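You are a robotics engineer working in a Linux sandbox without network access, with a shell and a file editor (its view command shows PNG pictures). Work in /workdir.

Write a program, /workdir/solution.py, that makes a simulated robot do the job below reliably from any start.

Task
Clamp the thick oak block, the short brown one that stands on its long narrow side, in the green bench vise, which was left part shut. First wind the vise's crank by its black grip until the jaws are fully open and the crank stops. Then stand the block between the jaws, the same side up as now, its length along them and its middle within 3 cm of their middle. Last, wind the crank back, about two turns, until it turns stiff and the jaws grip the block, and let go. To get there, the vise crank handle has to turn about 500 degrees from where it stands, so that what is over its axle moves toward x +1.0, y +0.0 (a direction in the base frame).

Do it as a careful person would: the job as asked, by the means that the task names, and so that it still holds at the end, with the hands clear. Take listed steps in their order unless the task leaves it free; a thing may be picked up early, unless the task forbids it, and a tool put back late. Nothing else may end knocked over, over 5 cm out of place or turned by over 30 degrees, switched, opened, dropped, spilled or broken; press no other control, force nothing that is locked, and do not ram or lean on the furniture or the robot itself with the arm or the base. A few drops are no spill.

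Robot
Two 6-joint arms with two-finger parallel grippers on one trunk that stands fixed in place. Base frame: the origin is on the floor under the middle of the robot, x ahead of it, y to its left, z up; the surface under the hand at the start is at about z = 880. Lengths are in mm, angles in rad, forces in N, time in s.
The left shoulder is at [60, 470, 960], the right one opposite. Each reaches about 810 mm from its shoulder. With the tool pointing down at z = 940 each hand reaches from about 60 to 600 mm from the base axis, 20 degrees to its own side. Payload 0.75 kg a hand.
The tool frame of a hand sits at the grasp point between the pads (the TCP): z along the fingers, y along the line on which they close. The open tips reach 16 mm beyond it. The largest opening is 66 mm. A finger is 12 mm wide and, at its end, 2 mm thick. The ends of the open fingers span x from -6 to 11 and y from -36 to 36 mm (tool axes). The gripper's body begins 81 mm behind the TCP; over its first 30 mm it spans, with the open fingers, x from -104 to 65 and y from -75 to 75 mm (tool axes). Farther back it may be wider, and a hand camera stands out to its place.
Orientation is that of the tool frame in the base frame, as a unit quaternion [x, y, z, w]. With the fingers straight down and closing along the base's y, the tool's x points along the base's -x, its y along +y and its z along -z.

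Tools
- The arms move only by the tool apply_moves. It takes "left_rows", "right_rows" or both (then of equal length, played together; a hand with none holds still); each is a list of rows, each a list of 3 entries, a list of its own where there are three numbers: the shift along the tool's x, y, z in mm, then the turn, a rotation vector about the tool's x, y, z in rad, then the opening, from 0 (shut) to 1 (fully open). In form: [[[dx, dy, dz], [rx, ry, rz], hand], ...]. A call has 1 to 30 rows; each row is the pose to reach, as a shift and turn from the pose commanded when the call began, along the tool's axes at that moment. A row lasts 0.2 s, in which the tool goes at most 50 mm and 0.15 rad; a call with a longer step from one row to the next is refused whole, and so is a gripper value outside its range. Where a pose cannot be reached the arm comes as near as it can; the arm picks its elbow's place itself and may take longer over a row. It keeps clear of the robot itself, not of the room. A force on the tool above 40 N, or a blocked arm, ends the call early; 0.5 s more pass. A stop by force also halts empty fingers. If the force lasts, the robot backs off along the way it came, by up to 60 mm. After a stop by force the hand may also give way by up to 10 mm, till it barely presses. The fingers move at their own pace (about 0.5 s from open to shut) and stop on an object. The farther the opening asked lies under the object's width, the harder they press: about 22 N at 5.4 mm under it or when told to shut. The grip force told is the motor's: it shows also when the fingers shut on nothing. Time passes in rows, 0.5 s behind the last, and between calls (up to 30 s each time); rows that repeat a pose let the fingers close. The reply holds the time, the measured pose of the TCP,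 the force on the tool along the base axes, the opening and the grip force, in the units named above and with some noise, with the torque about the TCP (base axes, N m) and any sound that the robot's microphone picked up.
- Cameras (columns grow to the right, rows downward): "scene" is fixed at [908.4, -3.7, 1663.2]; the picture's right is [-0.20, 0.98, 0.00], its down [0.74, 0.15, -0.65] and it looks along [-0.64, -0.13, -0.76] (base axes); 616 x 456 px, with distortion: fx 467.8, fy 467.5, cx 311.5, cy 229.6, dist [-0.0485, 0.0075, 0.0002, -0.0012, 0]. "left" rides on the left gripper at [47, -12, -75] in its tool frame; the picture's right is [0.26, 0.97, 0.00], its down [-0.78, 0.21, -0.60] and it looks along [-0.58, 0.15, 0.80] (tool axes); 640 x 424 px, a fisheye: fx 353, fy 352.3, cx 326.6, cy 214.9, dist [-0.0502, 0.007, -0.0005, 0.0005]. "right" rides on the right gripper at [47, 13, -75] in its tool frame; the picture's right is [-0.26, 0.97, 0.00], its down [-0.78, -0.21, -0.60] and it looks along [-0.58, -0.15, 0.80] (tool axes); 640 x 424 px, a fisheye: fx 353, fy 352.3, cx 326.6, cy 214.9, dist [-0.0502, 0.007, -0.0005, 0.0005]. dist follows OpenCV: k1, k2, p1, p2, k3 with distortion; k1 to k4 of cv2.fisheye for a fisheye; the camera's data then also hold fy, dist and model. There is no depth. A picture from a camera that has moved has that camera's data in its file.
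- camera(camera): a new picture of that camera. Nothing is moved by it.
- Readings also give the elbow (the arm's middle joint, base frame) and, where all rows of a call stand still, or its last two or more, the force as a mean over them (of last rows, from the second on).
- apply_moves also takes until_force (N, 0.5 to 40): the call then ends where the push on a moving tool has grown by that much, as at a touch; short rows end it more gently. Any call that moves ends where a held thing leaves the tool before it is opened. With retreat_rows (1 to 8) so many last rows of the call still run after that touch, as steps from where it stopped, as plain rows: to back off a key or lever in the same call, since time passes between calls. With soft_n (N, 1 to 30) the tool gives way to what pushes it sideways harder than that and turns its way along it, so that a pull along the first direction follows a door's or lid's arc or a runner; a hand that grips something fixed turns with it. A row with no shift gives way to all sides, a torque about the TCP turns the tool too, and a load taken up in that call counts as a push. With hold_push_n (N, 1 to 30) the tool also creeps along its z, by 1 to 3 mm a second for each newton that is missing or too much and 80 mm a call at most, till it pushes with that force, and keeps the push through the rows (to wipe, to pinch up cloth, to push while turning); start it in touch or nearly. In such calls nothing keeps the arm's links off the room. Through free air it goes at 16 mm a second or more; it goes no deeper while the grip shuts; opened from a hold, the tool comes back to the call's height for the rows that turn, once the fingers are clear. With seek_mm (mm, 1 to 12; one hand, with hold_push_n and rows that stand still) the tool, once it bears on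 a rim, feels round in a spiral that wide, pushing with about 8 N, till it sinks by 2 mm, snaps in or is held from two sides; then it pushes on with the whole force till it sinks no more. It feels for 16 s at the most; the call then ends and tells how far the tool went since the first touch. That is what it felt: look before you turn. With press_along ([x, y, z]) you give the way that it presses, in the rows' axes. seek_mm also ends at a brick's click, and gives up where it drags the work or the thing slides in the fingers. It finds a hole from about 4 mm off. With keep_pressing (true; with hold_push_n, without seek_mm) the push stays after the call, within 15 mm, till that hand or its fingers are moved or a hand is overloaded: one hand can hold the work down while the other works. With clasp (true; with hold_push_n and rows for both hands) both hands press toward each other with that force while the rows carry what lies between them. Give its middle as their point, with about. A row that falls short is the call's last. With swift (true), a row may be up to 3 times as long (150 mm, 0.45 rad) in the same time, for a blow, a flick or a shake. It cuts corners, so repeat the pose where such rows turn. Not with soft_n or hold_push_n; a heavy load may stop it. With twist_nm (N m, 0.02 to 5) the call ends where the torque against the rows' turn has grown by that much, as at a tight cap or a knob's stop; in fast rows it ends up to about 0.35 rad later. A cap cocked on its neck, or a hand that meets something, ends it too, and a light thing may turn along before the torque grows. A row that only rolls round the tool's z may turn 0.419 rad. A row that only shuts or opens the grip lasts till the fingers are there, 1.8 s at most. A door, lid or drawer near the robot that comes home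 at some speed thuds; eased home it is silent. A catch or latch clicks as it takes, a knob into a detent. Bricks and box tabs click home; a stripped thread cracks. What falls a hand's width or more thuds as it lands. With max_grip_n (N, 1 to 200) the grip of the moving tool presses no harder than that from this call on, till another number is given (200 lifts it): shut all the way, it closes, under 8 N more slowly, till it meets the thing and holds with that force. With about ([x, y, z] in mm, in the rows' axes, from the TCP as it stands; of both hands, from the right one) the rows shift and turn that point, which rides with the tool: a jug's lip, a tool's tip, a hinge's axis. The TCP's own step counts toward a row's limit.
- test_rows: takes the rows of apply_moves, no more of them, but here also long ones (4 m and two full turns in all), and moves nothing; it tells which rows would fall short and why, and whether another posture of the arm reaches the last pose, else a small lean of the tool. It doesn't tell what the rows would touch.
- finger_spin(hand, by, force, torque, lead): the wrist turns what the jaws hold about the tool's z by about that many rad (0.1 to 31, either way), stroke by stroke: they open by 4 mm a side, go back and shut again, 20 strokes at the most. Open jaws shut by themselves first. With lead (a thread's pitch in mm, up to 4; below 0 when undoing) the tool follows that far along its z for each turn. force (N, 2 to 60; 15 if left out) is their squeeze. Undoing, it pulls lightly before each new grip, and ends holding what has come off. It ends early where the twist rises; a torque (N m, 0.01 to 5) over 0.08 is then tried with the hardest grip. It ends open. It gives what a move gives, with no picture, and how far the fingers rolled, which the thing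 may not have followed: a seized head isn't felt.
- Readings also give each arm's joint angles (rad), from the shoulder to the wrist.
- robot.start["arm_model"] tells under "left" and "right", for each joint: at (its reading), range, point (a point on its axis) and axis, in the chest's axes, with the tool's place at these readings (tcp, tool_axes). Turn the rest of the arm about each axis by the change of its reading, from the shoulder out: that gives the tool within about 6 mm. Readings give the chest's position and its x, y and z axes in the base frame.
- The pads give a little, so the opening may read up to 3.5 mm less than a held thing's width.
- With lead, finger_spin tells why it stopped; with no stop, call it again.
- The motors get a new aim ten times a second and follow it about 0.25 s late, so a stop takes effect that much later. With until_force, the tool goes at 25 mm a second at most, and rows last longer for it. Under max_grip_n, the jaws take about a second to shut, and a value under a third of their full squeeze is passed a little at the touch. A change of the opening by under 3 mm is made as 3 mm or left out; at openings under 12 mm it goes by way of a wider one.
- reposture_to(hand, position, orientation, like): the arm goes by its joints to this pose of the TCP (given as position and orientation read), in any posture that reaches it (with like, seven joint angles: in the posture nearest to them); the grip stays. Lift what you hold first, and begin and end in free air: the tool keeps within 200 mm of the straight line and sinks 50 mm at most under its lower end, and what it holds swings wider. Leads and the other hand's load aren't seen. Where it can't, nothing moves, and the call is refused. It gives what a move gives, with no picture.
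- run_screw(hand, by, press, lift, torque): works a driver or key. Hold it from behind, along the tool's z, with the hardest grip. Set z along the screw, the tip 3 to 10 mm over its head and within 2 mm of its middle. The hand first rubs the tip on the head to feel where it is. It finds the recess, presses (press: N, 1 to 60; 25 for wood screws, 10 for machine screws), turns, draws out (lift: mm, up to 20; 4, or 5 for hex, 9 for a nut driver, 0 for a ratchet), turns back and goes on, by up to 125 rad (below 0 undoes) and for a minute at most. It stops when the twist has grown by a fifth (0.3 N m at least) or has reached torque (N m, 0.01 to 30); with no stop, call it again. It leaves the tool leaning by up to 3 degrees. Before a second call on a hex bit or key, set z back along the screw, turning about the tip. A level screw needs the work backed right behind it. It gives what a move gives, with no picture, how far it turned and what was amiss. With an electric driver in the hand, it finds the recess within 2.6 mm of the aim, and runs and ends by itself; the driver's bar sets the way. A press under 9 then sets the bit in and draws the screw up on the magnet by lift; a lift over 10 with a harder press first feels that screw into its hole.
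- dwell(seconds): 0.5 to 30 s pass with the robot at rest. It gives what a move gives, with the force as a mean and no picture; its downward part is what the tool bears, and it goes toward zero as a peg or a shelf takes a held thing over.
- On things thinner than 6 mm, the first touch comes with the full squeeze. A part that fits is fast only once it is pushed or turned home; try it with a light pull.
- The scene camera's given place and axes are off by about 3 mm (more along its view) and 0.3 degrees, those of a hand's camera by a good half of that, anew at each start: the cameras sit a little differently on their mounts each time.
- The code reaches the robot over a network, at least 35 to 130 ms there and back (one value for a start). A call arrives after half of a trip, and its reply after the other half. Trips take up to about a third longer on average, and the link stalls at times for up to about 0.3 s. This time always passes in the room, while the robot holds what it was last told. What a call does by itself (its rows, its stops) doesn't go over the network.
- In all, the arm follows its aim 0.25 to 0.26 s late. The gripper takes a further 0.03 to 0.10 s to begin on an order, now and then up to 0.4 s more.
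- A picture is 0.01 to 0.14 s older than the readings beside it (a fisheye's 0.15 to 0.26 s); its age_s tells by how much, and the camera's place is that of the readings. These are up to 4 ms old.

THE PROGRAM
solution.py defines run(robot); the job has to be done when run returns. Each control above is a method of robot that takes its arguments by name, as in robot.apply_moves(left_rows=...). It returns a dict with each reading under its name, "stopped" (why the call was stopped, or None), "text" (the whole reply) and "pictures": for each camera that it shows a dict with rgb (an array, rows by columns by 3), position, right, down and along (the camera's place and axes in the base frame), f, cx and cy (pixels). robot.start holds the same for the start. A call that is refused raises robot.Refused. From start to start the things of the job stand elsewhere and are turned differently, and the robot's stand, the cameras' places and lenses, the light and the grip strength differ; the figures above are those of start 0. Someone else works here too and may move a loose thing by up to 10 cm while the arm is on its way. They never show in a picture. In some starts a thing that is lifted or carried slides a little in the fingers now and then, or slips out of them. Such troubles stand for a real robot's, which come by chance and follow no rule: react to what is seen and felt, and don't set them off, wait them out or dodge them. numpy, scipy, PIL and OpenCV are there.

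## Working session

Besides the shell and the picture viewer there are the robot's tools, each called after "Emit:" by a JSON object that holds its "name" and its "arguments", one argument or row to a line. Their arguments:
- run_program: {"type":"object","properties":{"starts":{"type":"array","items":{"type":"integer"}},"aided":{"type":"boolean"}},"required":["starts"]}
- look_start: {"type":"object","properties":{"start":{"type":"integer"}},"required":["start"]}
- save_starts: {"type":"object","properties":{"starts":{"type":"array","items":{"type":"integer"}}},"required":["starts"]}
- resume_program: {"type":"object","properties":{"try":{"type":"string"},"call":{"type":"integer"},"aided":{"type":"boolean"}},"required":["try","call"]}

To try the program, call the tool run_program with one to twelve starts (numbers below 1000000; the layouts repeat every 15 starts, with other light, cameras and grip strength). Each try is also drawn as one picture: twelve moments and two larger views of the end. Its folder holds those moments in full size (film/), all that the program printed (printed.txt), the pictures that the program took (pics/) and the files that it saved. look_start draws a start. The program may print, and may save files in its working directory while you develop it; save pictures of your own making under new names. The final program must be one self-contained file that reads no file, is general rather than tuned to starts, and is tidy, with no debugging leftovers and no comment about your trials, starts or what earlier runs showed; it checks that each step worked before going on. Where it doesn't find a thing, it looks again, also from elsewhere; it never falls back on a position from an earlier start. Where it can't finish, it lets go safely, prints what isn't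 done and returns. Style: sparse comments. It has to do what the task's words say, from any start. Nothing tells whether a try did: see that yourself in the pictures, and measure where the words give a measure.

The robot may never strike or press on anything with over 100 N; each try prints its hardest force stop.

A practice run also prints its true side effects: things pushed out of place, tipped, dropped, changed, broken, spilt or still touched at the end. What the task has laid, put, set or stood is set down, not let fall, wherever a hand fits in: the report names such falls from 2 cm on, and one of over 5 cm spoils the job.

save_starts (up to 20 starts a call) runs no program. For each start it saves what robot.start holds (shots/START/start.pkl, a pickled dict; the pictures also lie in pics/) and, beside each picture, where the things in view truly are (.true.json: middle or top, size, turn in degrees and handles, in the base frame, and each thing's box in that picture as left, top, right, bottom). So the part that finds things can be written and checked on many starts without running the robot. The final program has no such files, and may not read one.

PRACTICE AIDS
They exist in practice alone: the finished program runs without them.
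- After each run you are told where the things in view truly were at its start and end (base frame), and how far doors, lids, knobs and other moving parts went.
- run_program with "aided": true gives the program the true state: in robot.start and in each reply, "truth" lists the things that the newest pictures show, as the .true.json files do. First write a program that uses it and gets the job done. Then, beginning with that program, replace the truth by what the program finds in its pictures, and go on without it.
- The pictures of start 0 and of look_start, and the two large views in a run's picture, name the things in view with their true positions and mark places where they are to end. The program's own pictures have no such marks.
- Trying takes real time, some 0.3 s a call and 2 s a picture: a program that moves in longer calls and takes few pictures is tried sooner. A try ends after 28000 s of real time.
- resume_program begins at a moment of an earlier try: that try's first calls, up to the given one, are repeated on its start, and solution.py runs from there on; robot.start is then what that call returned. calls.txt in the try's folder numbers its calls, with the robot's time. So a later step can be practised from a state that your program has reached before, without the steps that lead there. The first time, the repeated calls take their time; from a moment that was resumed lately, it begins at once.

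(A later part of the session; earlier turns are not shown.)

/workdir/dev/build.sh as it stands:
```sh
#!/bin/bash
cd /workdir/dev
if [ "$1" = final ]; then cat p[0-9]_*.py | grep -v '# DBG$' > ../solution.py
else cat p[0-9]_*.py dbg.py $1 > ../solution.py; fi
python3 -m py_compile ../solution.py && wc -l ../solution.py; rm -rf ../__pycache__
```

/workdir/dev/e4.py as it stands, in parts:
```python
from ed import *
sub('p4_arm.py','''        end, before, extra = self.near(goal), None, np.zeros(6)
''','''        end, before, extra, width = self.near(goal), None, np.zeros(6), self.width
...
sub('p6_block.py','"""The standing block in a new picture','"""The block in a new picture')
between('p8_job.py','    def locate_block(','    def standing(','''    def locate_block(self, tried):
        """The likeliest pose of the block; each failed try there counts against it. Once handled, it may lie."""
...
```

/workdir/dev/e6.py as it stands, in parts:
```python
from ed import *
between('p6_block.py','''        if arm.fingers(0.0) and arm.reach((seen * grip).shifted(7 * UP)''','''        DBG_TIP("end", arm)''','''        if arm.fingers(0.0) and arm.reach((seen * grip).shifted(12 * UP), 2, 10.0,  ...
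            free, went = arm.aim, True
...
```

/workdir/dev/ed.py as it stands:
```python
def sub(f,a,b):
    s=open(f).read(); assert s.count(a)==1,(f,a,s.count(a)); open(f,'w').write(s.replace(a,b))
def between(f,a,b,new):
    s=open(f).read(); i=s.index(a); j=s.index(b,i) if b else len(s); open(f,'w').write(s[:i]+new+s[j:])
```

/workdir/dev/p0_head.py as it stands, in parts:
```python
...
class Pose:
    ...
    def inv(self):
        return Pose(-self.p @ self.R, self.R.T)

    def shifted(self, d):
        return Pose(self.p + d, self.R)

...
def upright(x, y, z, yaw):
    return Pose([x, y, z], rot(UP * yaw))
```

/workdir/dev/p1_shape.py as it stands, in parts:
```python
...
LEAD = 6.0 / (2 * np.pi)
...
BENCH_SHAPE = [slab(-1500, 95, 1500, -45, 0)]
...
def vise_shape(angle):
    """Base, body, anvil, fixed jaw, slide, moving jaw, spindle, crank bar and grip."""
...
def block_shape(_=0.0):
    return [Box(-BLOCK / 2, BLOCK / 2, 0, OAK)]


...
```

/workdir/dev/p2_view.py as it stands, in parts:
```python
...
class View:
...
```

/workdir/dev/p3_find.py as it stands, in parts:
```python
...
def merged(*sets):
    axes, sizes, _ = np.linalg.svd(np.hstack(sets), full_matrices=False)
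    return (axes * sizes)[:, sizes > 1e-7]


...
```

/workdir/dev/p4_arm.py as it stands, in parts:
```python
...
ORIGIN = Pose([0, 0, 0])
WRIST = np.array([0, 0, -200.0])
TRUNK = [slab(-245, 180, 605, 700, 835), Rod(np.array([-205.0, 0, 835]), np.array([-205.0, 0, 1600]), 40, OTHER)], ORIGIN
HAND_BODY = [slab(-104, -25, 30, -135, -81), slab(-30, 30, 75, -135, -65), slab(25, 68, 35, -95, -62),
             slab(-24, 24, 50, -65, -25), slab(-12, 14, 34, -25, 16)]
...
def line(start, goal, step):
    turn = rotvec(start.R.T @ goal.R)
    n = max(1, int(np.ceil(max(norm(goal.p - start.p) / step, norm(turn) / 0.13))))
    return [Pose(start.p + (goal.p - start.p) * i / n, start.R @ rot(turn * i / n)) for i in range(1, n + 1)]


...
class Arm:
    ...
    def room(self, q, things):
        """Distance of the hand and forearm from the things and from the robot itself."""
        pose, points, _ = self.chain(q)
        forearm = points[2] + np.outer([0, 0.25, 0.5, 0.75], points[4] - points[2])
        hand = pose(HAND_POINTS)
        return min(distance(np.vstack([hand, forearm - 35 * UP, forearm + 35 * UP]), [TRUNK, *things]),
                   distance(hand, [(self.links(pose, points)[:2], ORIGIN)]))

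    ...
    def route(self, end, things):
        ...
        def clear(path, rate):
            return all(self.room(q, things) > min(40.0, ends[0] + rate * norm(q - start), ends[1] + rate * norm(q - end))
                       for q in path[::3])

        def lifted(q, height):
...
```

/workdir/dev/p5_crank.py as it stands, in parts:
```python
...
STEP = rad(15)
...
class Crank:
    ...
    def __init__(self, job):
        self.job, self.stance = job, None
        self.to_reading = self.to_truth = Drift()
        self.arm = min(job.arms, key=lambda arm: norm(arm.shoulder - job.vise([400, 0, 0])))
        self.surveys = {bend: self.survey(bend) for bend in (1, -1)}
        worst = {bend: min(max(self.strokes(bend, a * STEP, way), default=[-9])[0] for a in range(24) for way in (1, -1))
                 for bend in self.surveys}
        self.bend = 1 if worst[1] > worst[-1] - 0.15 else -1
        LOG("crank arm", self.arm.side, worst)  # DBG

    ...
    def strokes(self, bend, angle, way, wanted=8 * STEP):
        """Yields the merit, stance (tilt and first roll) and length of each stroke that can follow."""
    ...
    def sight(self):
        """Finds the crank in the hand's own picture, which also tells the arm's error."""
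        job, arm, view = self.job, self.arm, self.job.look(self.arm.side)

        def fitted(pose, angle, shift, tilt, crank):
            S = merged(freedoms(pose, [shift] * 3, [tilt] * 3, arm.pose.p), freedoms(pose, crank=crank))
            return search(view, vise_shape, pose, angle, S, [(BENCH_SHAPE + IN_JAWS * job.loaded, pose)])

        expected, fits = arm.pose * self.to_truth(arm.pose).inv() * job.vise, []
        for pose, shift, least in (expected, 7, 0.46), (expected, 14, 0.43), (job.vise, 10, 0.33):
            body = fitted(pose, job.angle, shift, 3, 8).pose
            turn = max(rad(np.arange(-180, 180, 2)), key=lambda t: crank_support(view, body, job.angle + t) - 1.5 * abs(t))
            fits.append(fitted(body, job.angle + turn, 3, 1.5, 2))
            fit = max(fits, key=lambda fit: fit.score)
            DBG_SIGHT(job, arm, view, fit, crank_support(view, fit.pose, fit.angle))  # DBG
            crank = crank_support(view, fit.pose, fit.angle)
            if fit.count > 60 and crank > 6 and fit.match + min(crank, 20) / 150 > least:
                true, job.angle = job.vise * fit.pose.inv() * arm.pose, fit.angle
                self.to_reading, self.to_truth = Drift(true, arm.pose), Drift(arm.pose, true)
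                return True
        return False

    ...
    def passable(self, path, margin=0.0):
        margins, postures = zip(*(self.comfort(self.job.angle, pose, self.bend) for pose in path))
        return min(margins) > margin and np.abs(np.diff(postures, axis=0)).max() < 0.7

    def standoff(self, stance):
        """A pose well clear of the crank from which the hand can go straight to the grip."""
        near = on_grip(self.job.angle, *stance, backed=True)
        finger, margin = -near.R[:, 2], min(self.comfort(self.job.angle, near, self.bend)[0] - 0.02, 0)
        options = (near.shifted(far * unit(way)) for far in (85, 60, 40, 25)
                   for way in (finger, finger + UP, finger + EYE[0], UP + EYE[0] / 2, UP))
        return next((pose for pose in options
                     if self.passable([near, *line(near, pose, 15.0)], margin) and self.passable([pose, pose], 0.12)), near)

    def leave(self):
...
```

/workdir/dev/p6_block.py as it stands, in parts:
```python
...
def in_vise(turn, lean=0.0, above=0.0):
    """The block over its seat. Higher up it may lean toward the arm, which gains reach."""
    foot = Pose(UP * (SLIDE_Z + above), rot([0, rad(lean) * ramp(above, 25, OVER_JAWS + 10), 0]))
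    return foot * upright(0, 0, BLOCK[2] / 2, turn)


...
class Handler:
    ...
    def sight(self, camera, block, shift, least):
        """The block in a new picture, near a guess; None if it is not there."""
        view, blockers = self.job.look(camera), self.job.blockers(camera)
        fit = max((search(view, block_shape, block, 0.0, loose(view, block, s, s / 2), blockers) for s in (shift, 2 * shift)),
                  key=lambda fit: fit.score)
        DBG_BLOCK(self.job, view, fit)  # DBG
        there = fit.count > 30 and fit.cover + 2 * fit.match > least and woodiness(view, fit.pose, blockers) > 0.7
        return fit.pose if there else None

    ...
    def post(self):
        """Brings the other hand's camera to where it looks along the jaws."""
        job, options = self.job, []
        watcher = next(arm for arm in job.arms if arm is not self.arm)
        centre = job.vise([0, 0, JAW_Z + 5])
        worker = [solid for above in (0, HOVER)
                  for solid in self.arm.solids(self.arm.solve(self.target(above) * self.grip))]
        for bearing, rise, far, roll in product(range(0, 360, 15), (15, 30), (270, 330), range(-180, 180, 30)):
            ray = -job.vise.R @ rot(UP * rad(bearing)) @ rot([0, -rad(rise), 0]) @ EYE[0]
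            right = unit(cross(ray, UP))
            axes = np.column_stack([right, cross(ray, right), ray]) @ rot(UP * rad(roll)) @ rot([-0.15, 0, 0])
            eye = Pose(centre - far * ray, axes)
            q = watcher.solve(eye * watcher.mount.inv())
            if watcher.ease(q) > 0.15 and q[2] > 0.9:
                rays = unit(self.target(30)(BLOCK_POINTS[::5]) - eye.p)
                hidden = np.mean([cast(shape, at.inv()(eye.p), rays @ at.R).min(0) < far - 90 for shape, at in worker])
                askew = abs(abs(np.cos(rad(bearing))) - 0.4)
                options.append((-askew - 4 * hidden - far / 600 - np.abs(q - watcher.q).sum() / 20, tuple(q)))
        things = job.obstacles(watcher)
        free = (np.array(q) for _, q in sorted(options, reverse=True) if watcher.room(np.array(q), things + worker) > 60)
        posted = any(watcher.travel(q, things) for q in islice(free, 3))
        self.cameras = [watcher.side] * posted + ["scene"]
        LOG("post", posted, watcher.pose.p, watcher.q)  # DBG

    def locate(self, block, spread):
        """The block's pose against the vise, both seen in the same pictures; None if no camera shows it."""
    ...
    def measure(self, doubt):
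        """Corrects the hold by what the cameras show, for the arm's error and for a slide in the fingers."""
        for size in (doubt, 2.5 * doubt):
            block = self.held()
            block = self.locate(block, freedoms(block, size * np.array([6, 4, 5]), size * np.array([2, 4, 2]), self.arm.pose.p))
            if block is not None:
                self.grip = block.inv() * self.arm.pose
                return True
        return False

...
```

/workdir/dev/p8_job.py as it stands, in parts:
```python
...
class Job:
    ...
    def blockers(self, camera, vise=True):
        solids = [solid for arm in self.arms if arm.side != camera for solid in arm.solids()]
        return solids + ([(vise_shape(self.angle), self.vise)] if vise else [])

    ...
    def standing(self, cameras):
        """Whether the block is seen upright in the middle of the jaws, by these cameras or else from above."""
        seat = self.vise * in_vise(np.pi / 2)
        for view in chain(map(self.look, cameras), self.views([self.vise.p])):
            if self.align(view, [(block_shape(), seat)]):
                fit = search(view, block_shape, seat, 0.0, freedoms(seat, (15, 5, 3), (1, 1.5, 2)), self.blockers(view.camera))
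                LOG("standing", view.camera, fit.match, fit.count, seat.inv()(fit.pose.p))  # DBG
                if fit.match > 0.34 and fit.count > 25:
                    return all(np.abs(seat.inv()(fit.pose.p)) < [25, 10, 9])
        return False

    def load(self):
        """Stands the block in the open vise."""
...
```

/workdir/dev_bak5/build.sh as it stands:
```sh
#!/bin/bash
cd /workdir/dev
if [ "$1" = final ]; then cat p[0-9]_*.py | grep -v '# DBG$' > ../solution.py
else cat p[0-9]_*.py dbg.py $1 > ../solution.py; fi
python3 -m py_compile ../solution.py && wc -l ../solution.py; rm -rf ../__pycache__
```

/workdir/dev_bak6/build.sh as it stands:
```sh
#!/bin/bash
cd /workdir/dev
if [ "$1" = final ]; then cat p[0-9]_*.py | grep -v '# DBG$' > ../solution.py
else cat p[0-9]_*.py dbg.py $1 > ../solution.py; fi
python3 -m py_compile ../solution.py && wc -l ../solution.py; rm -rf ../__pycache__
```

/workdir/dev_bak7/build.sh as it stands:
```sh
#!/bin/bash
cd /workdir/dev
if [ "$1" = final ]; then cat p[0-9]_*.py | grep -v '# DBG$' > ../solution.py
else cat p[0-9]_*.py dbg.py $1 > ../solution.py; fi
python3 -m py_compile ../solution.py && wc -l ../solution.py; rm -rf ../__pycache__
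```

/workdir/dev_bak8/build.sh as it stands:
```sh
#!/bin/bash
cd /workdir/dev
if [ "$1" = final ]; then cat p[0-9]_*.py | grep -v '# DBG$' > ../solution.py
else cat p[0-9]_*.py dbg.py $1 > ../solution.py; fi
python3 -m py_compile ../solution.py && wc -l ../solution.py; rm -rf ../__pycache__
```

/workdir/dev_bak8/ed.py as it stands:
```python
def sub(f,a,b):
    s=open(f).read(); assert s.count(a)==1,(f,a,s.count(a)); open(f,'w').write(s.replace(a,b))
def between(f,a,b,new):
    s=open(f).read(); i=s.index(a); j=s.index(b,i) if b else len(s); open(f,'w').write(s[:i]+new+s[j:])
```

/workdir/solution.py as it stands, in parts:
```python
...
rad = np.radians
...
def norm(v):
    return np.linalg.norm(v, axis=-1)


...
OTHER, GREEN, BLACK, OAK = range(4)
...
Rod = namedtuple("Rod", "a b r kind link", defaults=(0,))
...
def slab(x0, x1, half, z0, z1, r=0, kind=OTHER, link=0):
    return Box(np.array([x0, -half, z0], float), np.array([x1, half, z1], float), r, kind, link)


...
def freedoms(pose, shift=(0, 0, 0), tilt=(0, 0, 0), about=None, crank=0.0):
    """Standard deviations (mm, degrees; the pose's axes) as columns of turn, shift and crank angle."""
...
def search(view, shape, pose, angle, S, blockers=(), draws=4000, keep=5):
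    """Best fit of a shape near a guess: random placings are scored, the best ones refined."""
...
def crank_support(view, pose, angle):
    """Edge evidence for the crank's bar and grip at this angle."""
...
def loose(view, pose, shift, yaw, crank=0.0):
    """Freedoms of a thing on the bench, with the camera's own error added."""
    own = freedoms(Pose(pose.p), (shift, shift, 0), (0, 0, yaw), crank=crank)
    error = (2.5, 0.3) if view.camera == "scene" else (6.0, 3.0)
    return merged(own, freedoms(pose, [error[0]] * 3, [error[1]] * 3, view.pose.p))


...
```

```bash
cd /workdir/dev; python3 - <<'E'
from ed import *
sub('p4_arm.py','''TRUNK = [slab(-245, 180, 605, 700, 835), Rod(np.array([-205.0, 0, 835]), np.array([-205.0, 0, 1600]), 40, OTHER)], ORIGIN
''','''MAST = Rod(np.array([-205.0, 0, 835]), np.array([-205.0, 0, 1600]), 40, OTHER)
TRUNK = [slab(-245, 180, 605, 700, 835), MAST], ORIGIN
''')
sub('p4_arm.py','''            return all(self.room(q, things) > min(40.0, ends[0] + rate * norm(q - start), ends[1] + rate * norm(q - end))
                       for q in path[::3])
''','''            return all(self.room(q, things) > min(40, ends[0] + rate * norm(q - start), ends[1] + rate * norm(q - end))
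                       for q in path[::3])
''')
sub('p5_crank.py','''        worst = {bend: min(max(self.strokes(bend, a * STEP, way), default=[-9])[0] for a in range(24) for way in (1, -1))
                 for bend in self.surveys}
''','''        worst = {bend: min(max(self.strokes(bend, a * STEP, way), default=[-9])[0]
                           for a in range(24) for way in (1, -1)) for bend in self.surveys}
''')
sub('p5_crank.py','''            turn = max(rad(np.arange(-180, 180, 2)), key=lambda t: crank_support(view, body, job.angle + t) - 1.5 * abs(t))
''','''            turn = max(rad(np.arange(-180, 180, 2)),
                       key=lambda t: crank_support(view, body, job.angle + t) - 1.5 * abs(t))
''')
sub('p5_crank.py','''        return next((pose for pose in options
                     if self.passable([near, *line(near, pose, 15.0)], margin) and self.passable([pose, pose], 0.12)), near)
''','''        return next((pose for pose in options if self.passable([near, *line(near, pose, 15.0)], margin)
                     and self.passable([pose, pose], 0.12)), near)
''')
sub('p6_block.py','''        fit = max((search(view, block_shape, block, 0.0, loose(view, block, s, s / 2), blockers) for s in (shift, 2 * shift)),
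                  key=lambda fit: fit.score)
''','''        fit = max((search(view, block_shape, block, 0.0, loose(view, block, s, s / 2), blockers)
                   for s in (shift, 2 * shift)), key=lambda fit: fit.score)
''')
sub('p6_block.py','''        free = (np.array(q) for _, q in sorted(options, reverse=True) if watcher.room(np.array(q), things + worker) > 60)
''','''        ranked = (np.array(q) for _, q in sorted(options, reverse=True))
        free = (q for q in ranked if watcher.room(q, things + worker) > 60)
''')
sub('p6_block.py','''            block = self.locate(block, freedoms(block, size * np.array([6, 4, 5]), size * np.array([2, 4, 2]), self.arm.pose.p))
''','''            spread = freedoms(block, size * np.array([6, 4, 5]), size * np.array([2, 4, 2]), self.arm.pose.p)
            block = self.locate(block, spread)
''')
sub('p8_job.py','''                fit = search(view, block_shape, seat, 0.0, freedoms(seat, (15, 5, 3), (1, 1.5, 2)), self.blockers(view.camera))
''','''                spread = freedoms(seat, (15, 5, 3), (1, 1.5, 2))
                fit = search(view, block_shape, seat, 0.0, spread, self.blockers(view.camera))
''')
E
./build.sh final; awk 'length>120' ../solution.py; grep -nE 'LOG|DBG|pickle|open\(' ../solution.py; tail -22 ../solution.py; cp ../solution.py /workdir/dev/final_a.py; md5sum ../solution.py
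```

```text
1482 ../solution.py
        self.load()
        self.wind(1, CLAMPED + rad(10), rad(25), "the crank did not turn stiff on the block")
        if not self.standing([self.crank.arm.side]):
            raise Unfinished("the pictures do not show the block in the middle of the jaws")

    def finish(self):
        self.handler.put_back()
        if self.crank is not None:
            self.crank.leave()
        self.park()


def run(robot):
    job = Job(robot)
    try:
        job.run()
    except (Unfinished, robot.Refused) as trouble:
        print("Not done:", trouble)
    else:
        print("The block is clamped in the vise.")
    with suppress(robot.Refused):
        job.finish()
f77aeee29b816afcdf76125a2a8a3142  ../solution.py
```

Emit:
{"name": "run_program", "arguments": {
  "starts": [109]
}}

```text
start 109: the program ran to its end; ended at 537 s after 316 calls; force stops 0; side effects: none; picture: runs/065_start109/film.png
truly, at the start (base frame, mm): vise crank handle middle [295.0, 211.0, 925.0], turned to 500.0 degrees (shut 0.0, open 2880.0); oak corner block middle [560.0, 267.0, 922.0], turned 45.0 degrees; vise sliding jaw middle [385.0, 138.0, 960.0], slid to 8.3 (shut 0.0, open 48.0)
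truly, at the end (base frame, mm): vise crank handle middle [301.0, 212.0, 958.0], turned to 742.8 degrees (shut 0.0, open 2880.0); oak corner block middle [404.0, 120.0, 1003.0], turned 45.0 degrees; vise sliding jaw middle [388.0, 135.0, 960.0], slid to 12.4 (shut 0.0, open 48.0)
truly, parts that move: vise crank handle turns from 0 (shut) to 2880 (open) degrees: 500 at the start, -0 to 742.8 on the way, 742.8 at the end; vise sliding jaw slides from 0 (shut) to 48 (open) mm: 8.3 at the start, 0 to 12.4 on the way, 12.4 at the end
The block is clamped in the vise.
```

Emit:
{"name": "run_program", "arguments": {
  "starts": [110,111,112,113,114,115,116,117,118,119,120,121]
}}

```text
start 110: the program ran to its end; ended at 512 s after 296 calls; force stops 2, the hardest at 40 N; side effects: none; picture: runs/066_start110/film.png
truly, at the start (base frame, mm): vise crank handle middle [358.0, -109.0, 925.0], turned to 500.0 degrees (shut 0.0, open 2880.0); oak corner block middle [674.0, -245.0, 922.0], turned 0.0 degrees; vise jaws top [370.0, -253.0, 960.0], turned 180.0 degrees; vise sliding jaw middle [370.0, -225.0, 960.0], slid to 8.3 (shut 0.0, open 48.0)
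truly, at the end (base frame, mm): vise crank handle middle [363.0, -113.0, 958.0], turned to 740.1 degrees (shut 0.0, open 2880.0); oak corner block middle [371.0, -251.0, 1003.0], turned 0.0 degrees; vise sliding jaw middle [370.0, -229.0, 960.0], slid to 12.3 (shut 0.0, open 48.0); wood glue bottle middle [370.0, -720.0, 962.0], turned 160.0 degrees
truly, parts that move: vise crank handle turns from 0 (shut) to 2880 (open) degrees: 500 at the start, -0 to 740.1 on the way, 740.1 at the end; vise sliding jaw slides from 0 (shut) to 48 (open) mm: 8.3 at the start, 0 to 12.3 on the way, 12.3 at the end
The block is clamped in the vise.

start 111: the program ran to its end; ended at 478 s after 285 calls; force stops 0; side effects: none; picture: runs/066_start111/film.png
truly, at the start (base frame, mm): vise crank handle middle [358.0, -59.0, 925.0], turned to 500.0 degrees (shut 0.0, open 2880.0); oak corner block middle [673.0, -257.0, 922.0], turned 0.0 degrees; vise jaws top [370.0, -203.0, 960.0], turned 180.0 degrees; vise sliding jaw middle [370.0, -175.0, 960.0], slid to 8.3 (shut 0.0, open 48.0)
truly, at the end (base frame, mm): vise crank handle middle [363.0, -63.0, 958.0], turned to 740.6 degrees (shut 0.0, open 2880.0); oak corner block middle [371.0, -201.0, 1003.0], turned 0.0 degrees; wood glue bottle middle [370.0, -670.0, 962.0], turned 160.0 degrees; vise sliding jaw middle [370.0, -179.0, 960.0], slid to 12.3 (shut 0.0, open 48.0); masking tape roll middle [310.0, -810.0, 898.0], turned 0.0 degrees
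truly, parts that move: vise crank handle turns from 0 (shut) to 2880 (open) degrees: 500 at the start, -0 to 740.6 on the way, 740.6 at the end; vise sliding jaw slides from 0 (shut) to 48 (open) mm: 8.3 at the start, 0 to 12.3 on the way, 12.3 at the end
The block is clamped in the vise.

start 112: the program ran to its end; ended at 463 s after 279 calls; force stops 1, the hardest at 40 N; side effects: none; picture: runs/066_start112/film.png
truly, at the start (base frame, mm): vise crank handle middle [358.0, -59.0, 925.0], turned to 500.0 degrees (shut 0.0, open 2880.0); oak corner block middle [602.0, -231.0, 922.0], turned 0.0 degrees; vise jaws top [370.0, -203.0, 960.0], turned 180.0 degrees; vise sliding jaw middle [370.0, -175.0, 960.0], slid to 8.3 (shut 0.0, open 48.0)
truly, at the end (base frame, mm): vise crank handle middle [363.0, -63.0, 958.0], turned to 740.4 degrees (shut 0.0, open 2880.0); oak corner block middle [371.0, -201.0, 1003.0], turned 0.0 degrees; wood glue bottle middle [370.0, -670.0, 962.0], turned 160.0 degrees; vise sliding jaw middle [370.0, -179.0, 960.0], slid to 12.3 (shut 0.0, open 48.0); masking tape roll middle [310.0, -810.0, 898.0], turned 0.0 degrees
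truly, parts that move: vise crank handle turns from 0 (shut) to 2880 (open) degrees: 500 at the start, -0 to 740.4 on the way, 740.4 at the end; vise sliding jaw slides from 0 (shut) to 48 (open) mm: 8.3 at the start, 0 to 12.3 on the way, 12.3 at the end
The block is clamped in the vise.

start 113: the program ran to its end; ended at 593 s after 355 calls; force stops 8, the hardest at 40 N; side effects: none; picture: runs/066_start113/film.png
truly, at the start (base frame, mm): vise crank handle middle [358.0, -159.0, 925.0], turned to 500.0 degrees (shut 0.0, open 2880.0); oak corner block middle [534.0, -333.0, 922.0], turned 0.0 degrees; vise jaws top [370.0, -303.0, 960.0], turned 180.0 degrees; vise sliding jaw middle [370.0, -275.0, 960.0], slid to 8.3 (shut 0.0, open 48.0)
truly, at the end (base frame, mm): vise crank handle middle [363.0, -163.0, 958.0], turned to 740.2 degrees (shut 0.0, open 2880.0); oak corner block middle [365.0, -301.0, 1003.0], turned 0.0 degrees; vise sliding jaw middle [370.0, -279.0, 960.0], slid to 12.3 (shut 0.0, open 48.0); wood glue bottle middle [370.0, -770.0, 962.0], turned 160.0 degrees
truly, parts that move: vise crank handle turns from 0 (shut) to 2880 (open) degrees: 500 at the start, -0 to 740.2 on the way, 740.2 at the end; vise sliding jaw slides from 0 (shut) to 48 (open) mm: 8.3 at the start, 0 to 12.3 on the way, 12.3 at the end
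The block is clamped in the vise.

start 114: the program ran to its end; ended at 475 s after 284 calls; force stops 1, the hardest at 40 N; side effects: none; picture: runs/066_start114/film.png
truly, at the start (base frame, mm): vise crank handle middle [358.0, -59.0, 925.0], turned to 500.0 degrees (shut 0.0, open 2880.0); oak corner block middle [638.0, -211.0, 922.0], turned 0.0 degrees; vise jaws top [370.0, -203.0, 960.0], turned 180.0 degrees; vise sliding jaw middle [370.0, -175.0, 960.0], slid to 8.3 (shut 0.0, open 48.0)
truly, at the end (base frame, mm): vise crank handle middle [364.0, -63.0, 958.0], turned to 739.3 degrees (shut 0.0, open 2880.0); oak corner block middle [372.0, -201.0, 1003.0], turned 0.0 degrees; wood glue bottle middle [370.0, -670.0, 962.0], turned 160.0 degrees; vise sliding jaw middle [370.0, -179.0, 960.0], slid to 12.3 (shut 0.0, open 48.0); masking tape roll middle [310.0, -810.0, 898.0], turned 0.0 degrees
truly, parts that move: vise crank handle turns from 0 (shut) to 2880 (open) degrees: 500 at the start, -0 to 739.3 on the way, 739.3 at the end; vise sliding jaw slides from 0 (shut) to 48 (open) mm: 8.3 at the start, 0 to 12.3 on the way, 12.3 at the end
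The block is clamped in the vise.

start 115: the program ran to its end; ended at 479 s after 285 calls; force stops 0; side effects: none; picture: runs/066_start115/film.png
truly, at the start (base frame, mm): vise crank handle middle [408.0, -9.0, 925.0], turned to 500.0 degrees (shut 0.0, open 2880.0); oak corner block middle [663.0, -176.0, 922.0], turned 0.0 degrees; vise jaws top [420.0, -153.0, 960.0], turned 180.0 degrees; vise sliding jaw middle [420.0, -125.0, 960.0], slid to 8.3 (shut 0.0, open 48.0)
truly, at the end (base frame, mm): vise crank handle middle [413.0, -13.0, 958.0], turned to 740.8 degrees (shut 0.0, open 2880.0); oak corner block middle [423.0, -151.0, 1003.0], turned 0.0 degrees; wood glue bottle middle [420.0, -620.0, 962.0], turned 160.0 degrees; masking tape roll middle [360.0, -760.0, 898.0], turned 0.0 degrees; vise sliding jaw middle [420.0, -129.0, 960.0], slid to 12.3 (shut 0.0, open 48.0)
truly, parts that move: vise crank handle turns from 0 (shut) to 2880 (open) degrees: 500 at the start, -0 to 740.8 on the way, 740.8 at the end; vise sliding jaw slides from 0 (shut) to 48 (open) mm: 8.3 at the start, 0 to 12.3 on the way, 12.3 at the end
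The block is clamped in the vise.

start 116: the program ran to its end; ended at 539 s after 316 calls; force stops 0; side effects: none; picture: runs/066_start116/film.png
truly, at the start (base frame, mm): vise crank handle middle [295.0, 211.0, 925.0], turned to 500.0 degrees (shut 0.0, open 2880.0); oak corner block middle [602.0, 257.0, 922.0], turned 45.0 degrees; vise sliding jaw middle [385.0, 138.0, 960.0], slid to 8.3 (shut 0.0, open 48.0)
truly, at the end (base frame, mm): vise crank handle middle [301.0, 212.0, 958.0], turned to 741.8 degrees (shut 0.0, open 2880.0); oak corner block middle [406.0, 122.0, 1003.0], turned 45.0 degrees; vise sliding jaw middle [388.0, 135.0, 960.0], slid to 12.4 (shut 0.0, open 48.0)
truly, parts that move: vise crank handle turns from 0 (shut) to 2880 (open) degrees: 500 at the start, -0 to 742.2 on the way, 741.8 at the end; vise sliding jaw slides from 0 (shut) to 48 (open) mm: 8.3 at the start, 0 to 12.4 on the way, 12.4 at the end
The block is clamped in the vise.

start 117: the program ran to its end; ended at 479 s after 290 calls; force stops 1, the hardest at 40 N; side effects: none; picture: runs/066_start117/film.png
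truly, at the start (base frame, mm): vise crank handle middle [408.0, -59.0, 925.0], turned to 500.0 degrees (shut 0.0, open 2880.0); oak corner block middle [664.0, -274.0, 922.0], turned 0.0 degrees; vise jaws top [420.0, -203.0, 960.0], turned 180.0 degrees; vise sliding jaw middle [420.0, -175.0, 960.0], slid to 8.3 (shut 0.0, open 48.0)
truly, at the end (base frame, mm): vise crank handle middle [414.0, -63.0, 958.0], turned to 738.6 degrees (shut 0.0, open 2880.0); oak corner block middle [420.0, -201.0, 1003.0], turned 0.0 degrees; wood glue bottle middle [420.0, -670.0, 962.0], turned 160.0 degrees; vise sliding jaw middle [420.0, -179.0, 960.0], slid to 12.3 (shut 0.0, open 48.0); masking tape roll middle [360.0, -810.0, 898.0], turned 0.0 degrees
truly, parts that move: vise crank handle turns from 0 (shut) to 2880 (open) degrees: 500 at the start, -0 to 738.6 on the way, 738.6 at the end; vise sliding jaw slides from 0 (shut) to 48 (open) mm: 8.3 at the start, 0 to 12.3 on the way, 12.3 at the end
The block is clamped in the vise.

start 118: the program ran to its end; ended at 481 s after 283 calls; force stops 2, the hardest at 40 N; side effects: none; picture: runs/066_start118/film.png
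truly, at the start (base frame, mm): vise crank handle middle [358.0, -59.0, 925.0], turned to 500.0 degrees (shut 0.0, open 2880.0); oak corner block middle [714.0, -218.0, 922.0], turned 0.0 degrees; vise jaws top [370.0, -203.0, 960.0], turned 180.0 degrees; vise sliding jaw middle [370.0, -175.0, 960.0], slid to 8.3 (shut 0.0, open 48.0)
truly, at the end (base frame, mm): vise crank handle middle [363.0, -63.0, 958.0], turned to 740.9 degrees (shut 0.0, open 2880.0); oak corner block middle [372.0, -201.0, 1003.0], turned 0.0 degrees; wood glue bottle middle [370.0, -670.0, 962.0], turned 160.0 degrees; vise sliding jaw middle [370.0, -179.0, 960.0], slid to 12.3 (shut 0.0, open 48.0); masking tape roll middle [310.0, -810.0, 898.0], turned 0.0 degrees
truly, parts that move: vise crank handle turns from 0 (shut) to 2880 (open) degrees: 500 at the start, -0 to 740.9 on the way, 740.9 at the end; vise sliding jaw slides from 0 (shut) to 48 (open) mm: 8.3 at the start, 0 to 12.3 on the way, 12.3 at the end
The block is clamped in the vise.

start 119: the program ran to its end; ended at 542 s after 312 calls; force stops 1, the hardest at 40 N; side effects: none; picture: runs/066_start119/film.png
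truly, at the start (base frame, mm): vise crank handle middle [366.0, 211.0, 925.0], turned to 500.0 degrees (shut 0.0, open 2880.0); oak corner block middle [668.0, 282.0, 922.0], turned 45.0 degrees; vise jaws top [476.0, 118.0, 960.0], turned -135.0 degrees; vise sliding jaw middle [456.0, 138.0, 960.0], slid to 8.3 (shut 0.0, open 48.0)
truly, at the end (base frame, mm): vise crank handle middle [372.0, 212.0, 958.0], turned to 742.5 degrees (shut 0.0, open 2880.0); oak corner block middle [473.0, 118.0, 1003.0], turned 45.0 degrees; vise sliding jaw middle [459.0, 135.0, 960.0], slid to 12.4 (shut 0.0, open 48.0)
truly, parts that move: vise crank handle turns from 0 (shut) to 2880 (open) degrees: 500 at the start, -0 to 742.5 on the way, 742.5 at the end; vise sliding jaw slides from 0 (shut) to 48 (open) mm: 8.3 at the start, -0 to 12.4 on the way, 12.4 at the end
Not done: the pictures do not show the block in the middle of the jaws

start 120: the program ran to its end; ended at 491 s after 295 calls; force stops 2, the hardest at 40 N; side effects: none; picture: runs/066_start120/film.png
truly, at the start (base frame, mm): vise crank handle middle [358.0, -59.0, 925.0], turned to 500.0 degrees (shut 0.0, open 2880.0); oak corner block middle [605.0, -222.0, 922.0], turned 0.0 degrees; vise jaws top [370.0, -203.0, 960.0], turned 180.0 degrees; vise sliding jaw middle [370.0, -175.0, 960.0], slid to 8.3 (shut 0.0, open 48.0)
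truly, at the end (base frame, mm): vise crank handle middle [363.0, -63.0, 958.0], turned to 740.7 degrees (shut 0.0, open 2880.0); oak corner block middle [364.0, -201.0, 1003.0], turned 0.0 degrees; wood glue bottle middle [370.0, -670.0, 962.0], turned 160.0 degrees; vise sliding jaw middle [370.0, -179.0, 960.0], slid to 12.3 (shut 0.0, open 48.0); masking tape roll middle [310.0, -810.0, 898.0], turned 0.0 degrees
truly, parts that move: vise crank handle turns from 0 (shut) to 2880 (open) degrees: 500 at the start, -0 to 740.7 on the way, 740.7 at the end; vise sliding jaw slides from 0 (shut) to 48 (open) mm: 8.3 at the start, 0 to 12.3 on the way, 12.3 at the end
The block is clamped in the vise.

start 121: the program ran to its end; ended at 534 s after 301 calls; force stops 1, the hardest at 40 N; side effects: none; picture: runs/066_start121/film.png
truly, at the start (base frame, mm): vise crank handle middle [295.0, 211.0, 925.0], turned to 500.0 degrees (shut 0.0, open 2880.0); oak corner block middle [670.0, 298.0, 922.0], turned 45.0 degrees; vise jaws top [405.0, 118.0, 960.0], turned -135.0 degrees; vise sliding jaw middle [385.0, 138.0, 960.0], slid to 8.3 (shut 0.0, open 48.0)
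truly, at the end (base frame, mm): vise crank handle middle [301.0, 212.0, 958.0], turned to 742.7 degrees (shut 0.0, open 2880.0); oak corner block middle [404.0, 119.0, 1003.0], turned 45.0 degrees; vise sliding jaw middle [388.0, 135.0, 960.0], slid to 12.4 (shut 0.0, open 48.0)
truly, parts that move: vise crank handle turns from 0 (shut) to 2880 (open) degrees: 500 at the start, -0 to 742.7 on the way, 742.7 at the end; vise sliding jaw slides from 0 (shut) to 48 (open) mm: 8.3 at the start, 0 to 12.4 on the way, 12.4 at the end
The block is clamped in the vise.
```

```bash
cd /workdir/dev; ls ../runs/066_start119/pics | tail -6; cat ../runs/066_start119/pics/$(ls ../runs/066_start119/pics | grep json | tail -1) | head -c 900; echo; grep -h '^standing' ../runs/05[46]_*/log.txt | awk '$4<102' | tr '\n' '|'
```

```text
320_left.json
320_left.png
348_left.json
348_left.png
351_left.json
351_left.png
{"position": [186.6, 308.6, 1113.6], "right": [0.5258, 0.8423, 0.1189], "down": [0.1206, -0.2121, 0.9698], "along": [0.8421, -0.4956, -0.2131], "f": 353.0, "cx": 326.6, "cy": 214.9, "fy": 352.3, "dist": [-0.0502, 0.007, -0.0005, 0.0005], "model": "fisheye", "age_s": 0.22}
standing left 0.12 91 [-18.1  -0.   -0.2]|standing scene 0.05 30 [13.6 -2.6  0.2]|standing scene 0.15 40 [13.7 -4.4  0. ]|standing right 0.22 95 [-9.3  9.6 -3.5]|standing left 0.53 98 [-4.1  1.  -0.9]|standing left 0.31 71 [-2.3  4.6  0.3]|standing scene 0.64 42 [-1.9  5.2  0.2]|standing scene 0.22 60 [-19.9   5.2  -0.4]|standing scene 0.21 59 [-20.    4.9  -0.4]|standing left 0.34 70 [-0.9  1.7  0.2]|standing scene 0.55 65 [-2.   5.1 -1.6]|standing left 0.6 58 [-1.3  6.3  1.8]|standing left 0.38 71 [-0.9  1.7  0.4]|standing left 0.4 64 [-1.3  4.5  1.7]|standing left 0.4 69 [-2.8  1.3  0. ]|standing scene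 0.14 43 [-12.8  12.1  -3.4]|standing scene 0.25 39 [ 3.2 15.1 -4.8]|standing left 0.16 85 [7.6 2.1 1.7]|standing left 0.51 100 [-0.5  8.6 -1.6]|standing left 0.54 101 [ 3.6  5.2 -1.3]|standing left 0.47 60 [6.7 2.9 1.1]|standing left 0.52 83 [ 0.4  9.  -0.3]|standing left 0.63 54 [1.3 6.9 1.5]|standing left 0.47 99 [-1.1  9.  -0.7]|standing left 0.5 83 [-2.2  7.7 -0.9]|standing left 0.52 69 [0.2 3.1 1.5]|standing left 0.43 69 [0.2 4.  0.6]|standing right 0.58 100 [-1.2 -1.8 -0.3]|standing left 0.51 100 [-0.8  9.5 -0.2]|standing left 0.61 54 [2.6 3.2 2. ]|standing left 0.49 101 [1.6 7.2 0.4]|standing left 0.39 72 [2.8 2.6 2.7]|standing scene 0.19 39 [13.9 -2.2  0.2]|standing scene 0.19 39 [14.  -2.4  0.2]|standing right 0.21 94 [-7.3 11.7 -2.9]|standing left 0.42 70 [-0.9  4.9  0.7]|standing left 0.45 62 [3.9 1.1 0.8]|standing left 0.52 82 [ 1.7  7.8 -0. ]|standing left 0.59 99 [-4.3  1.6 -1.5]|standing left 0.46 69 [-2.6  8.9  0.8]|standing left 0.53 98 [-4.5  0.4 -1.1]|standing left 0.57 57 [-1.1  2.8  2.3]|
```

View /workdir/runs/066_start119/film.png

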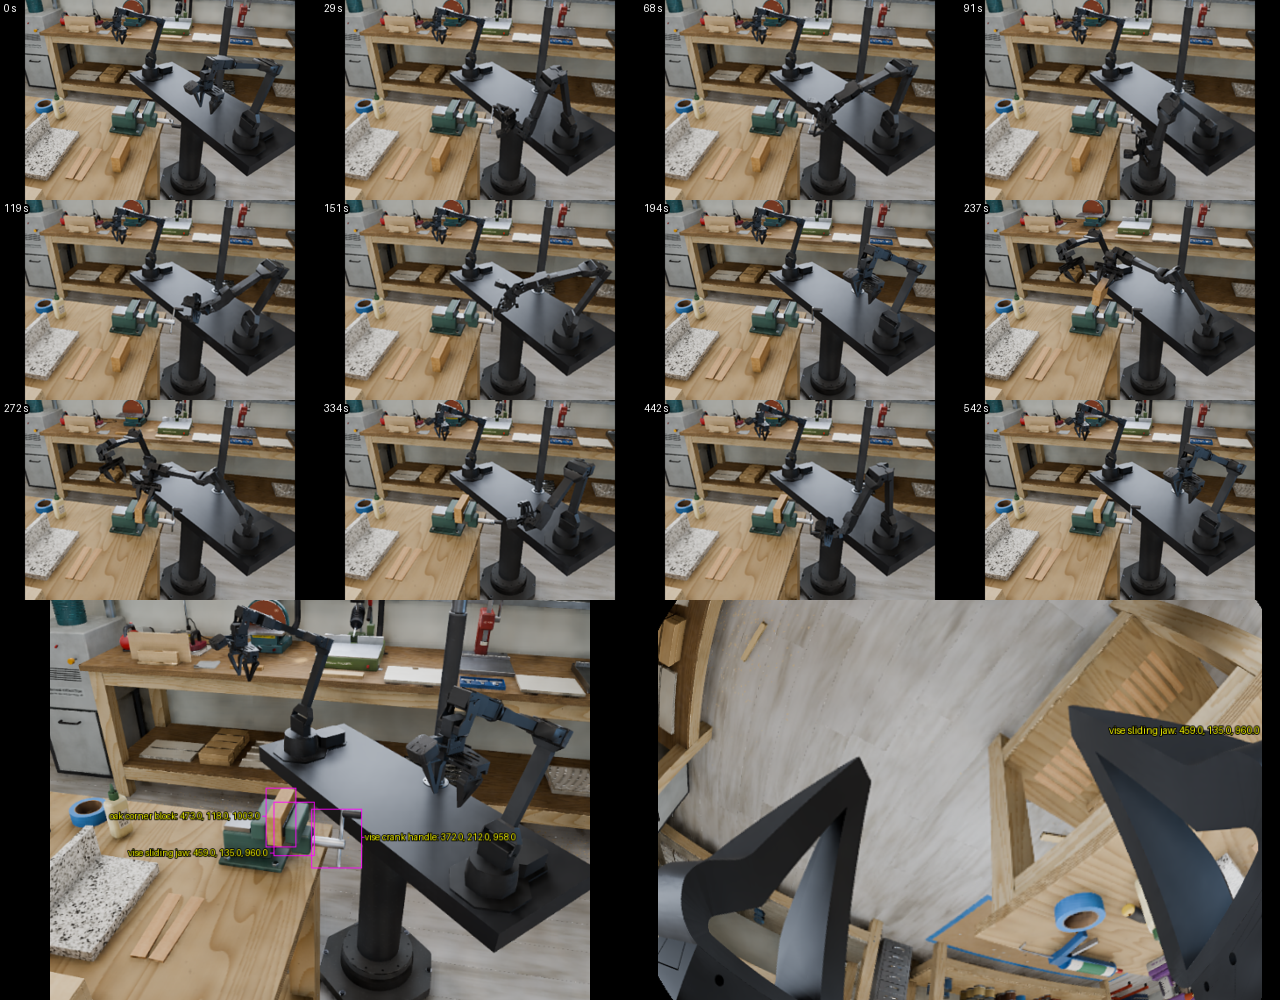

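```bash
cd /workdir/dev; python3 - <<'E'
from ed import *
sub('p8_job.py','''        seat = self.vise * in_vise(np.pi / 2)
''','''        seat = self.vise * in_vise(np.pi / 2).shifted([-LEAD * self.angle / 2, 0, 0])
''')
E
ls ../runs/066_start119/pics | head -3; cat > t44.py <<'E'
from dv import *
def pic(n):
    d=json.load(open('../runs/066_start119/pics/%s.json'%n)); d['rgb']=np.array(Image.open('../runs/066_start119/pics/%s.png'%n).convert('RGB')); return d
V=upright(473.2,120.8,880,rad(135)); ang=rad(742.5)
for dx in (0,-LEAD*ang/2):
    view=View(pic('351_left'),'left'); seat=V*in_vise(np.pi/2).shifted([dx,0,0])
    S=merged(freedoms(V,[9]*3,[2.5]*3,view.pose.p),freedoms(V,[3]*3,crank=4))
    f=search(view,vise_shape,V,ang,S,[(block_shape(),seat),(BENCH_SHAPE,V)]); view.pose=V*f.pose.inv()*view.pose
    g=search(view,block_shape,seat,0.0,freedoms(seat,(15,5,3),(1,1.5,2)),[(vise_shape(ang),V)])
    print(round(dx,1),round(f.match,2),round(g.match,2),g.count,seat.inv()(g.pose.p))
E
OMP_NUM_THREADS=1 python3 t44.py
```

```text
000_left.json
000_left.png
000_right.json
0 0.37 0.46 99 [ 0.1  9.7 -0.2]
-6.2 0.37 0.47 99 [ 0.   4.4 -0.4]
```

```bash
cd /workdir/dev; ./build.sh final; grep -cE 'LOG|DBG|pickle|open\(' ../solution.py; diff final_a.py ../solution.py; cp ../solution.py final_b.py
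```

```text
1482 ../solution.py
0
1425c1425
<         seat = self.vise * in_vise(np.pi / 2)
---
>         seat = self.vise * in_vise(np.pi / 2).shifted([-LEAD * self.angle / 2, 0, 0])
```

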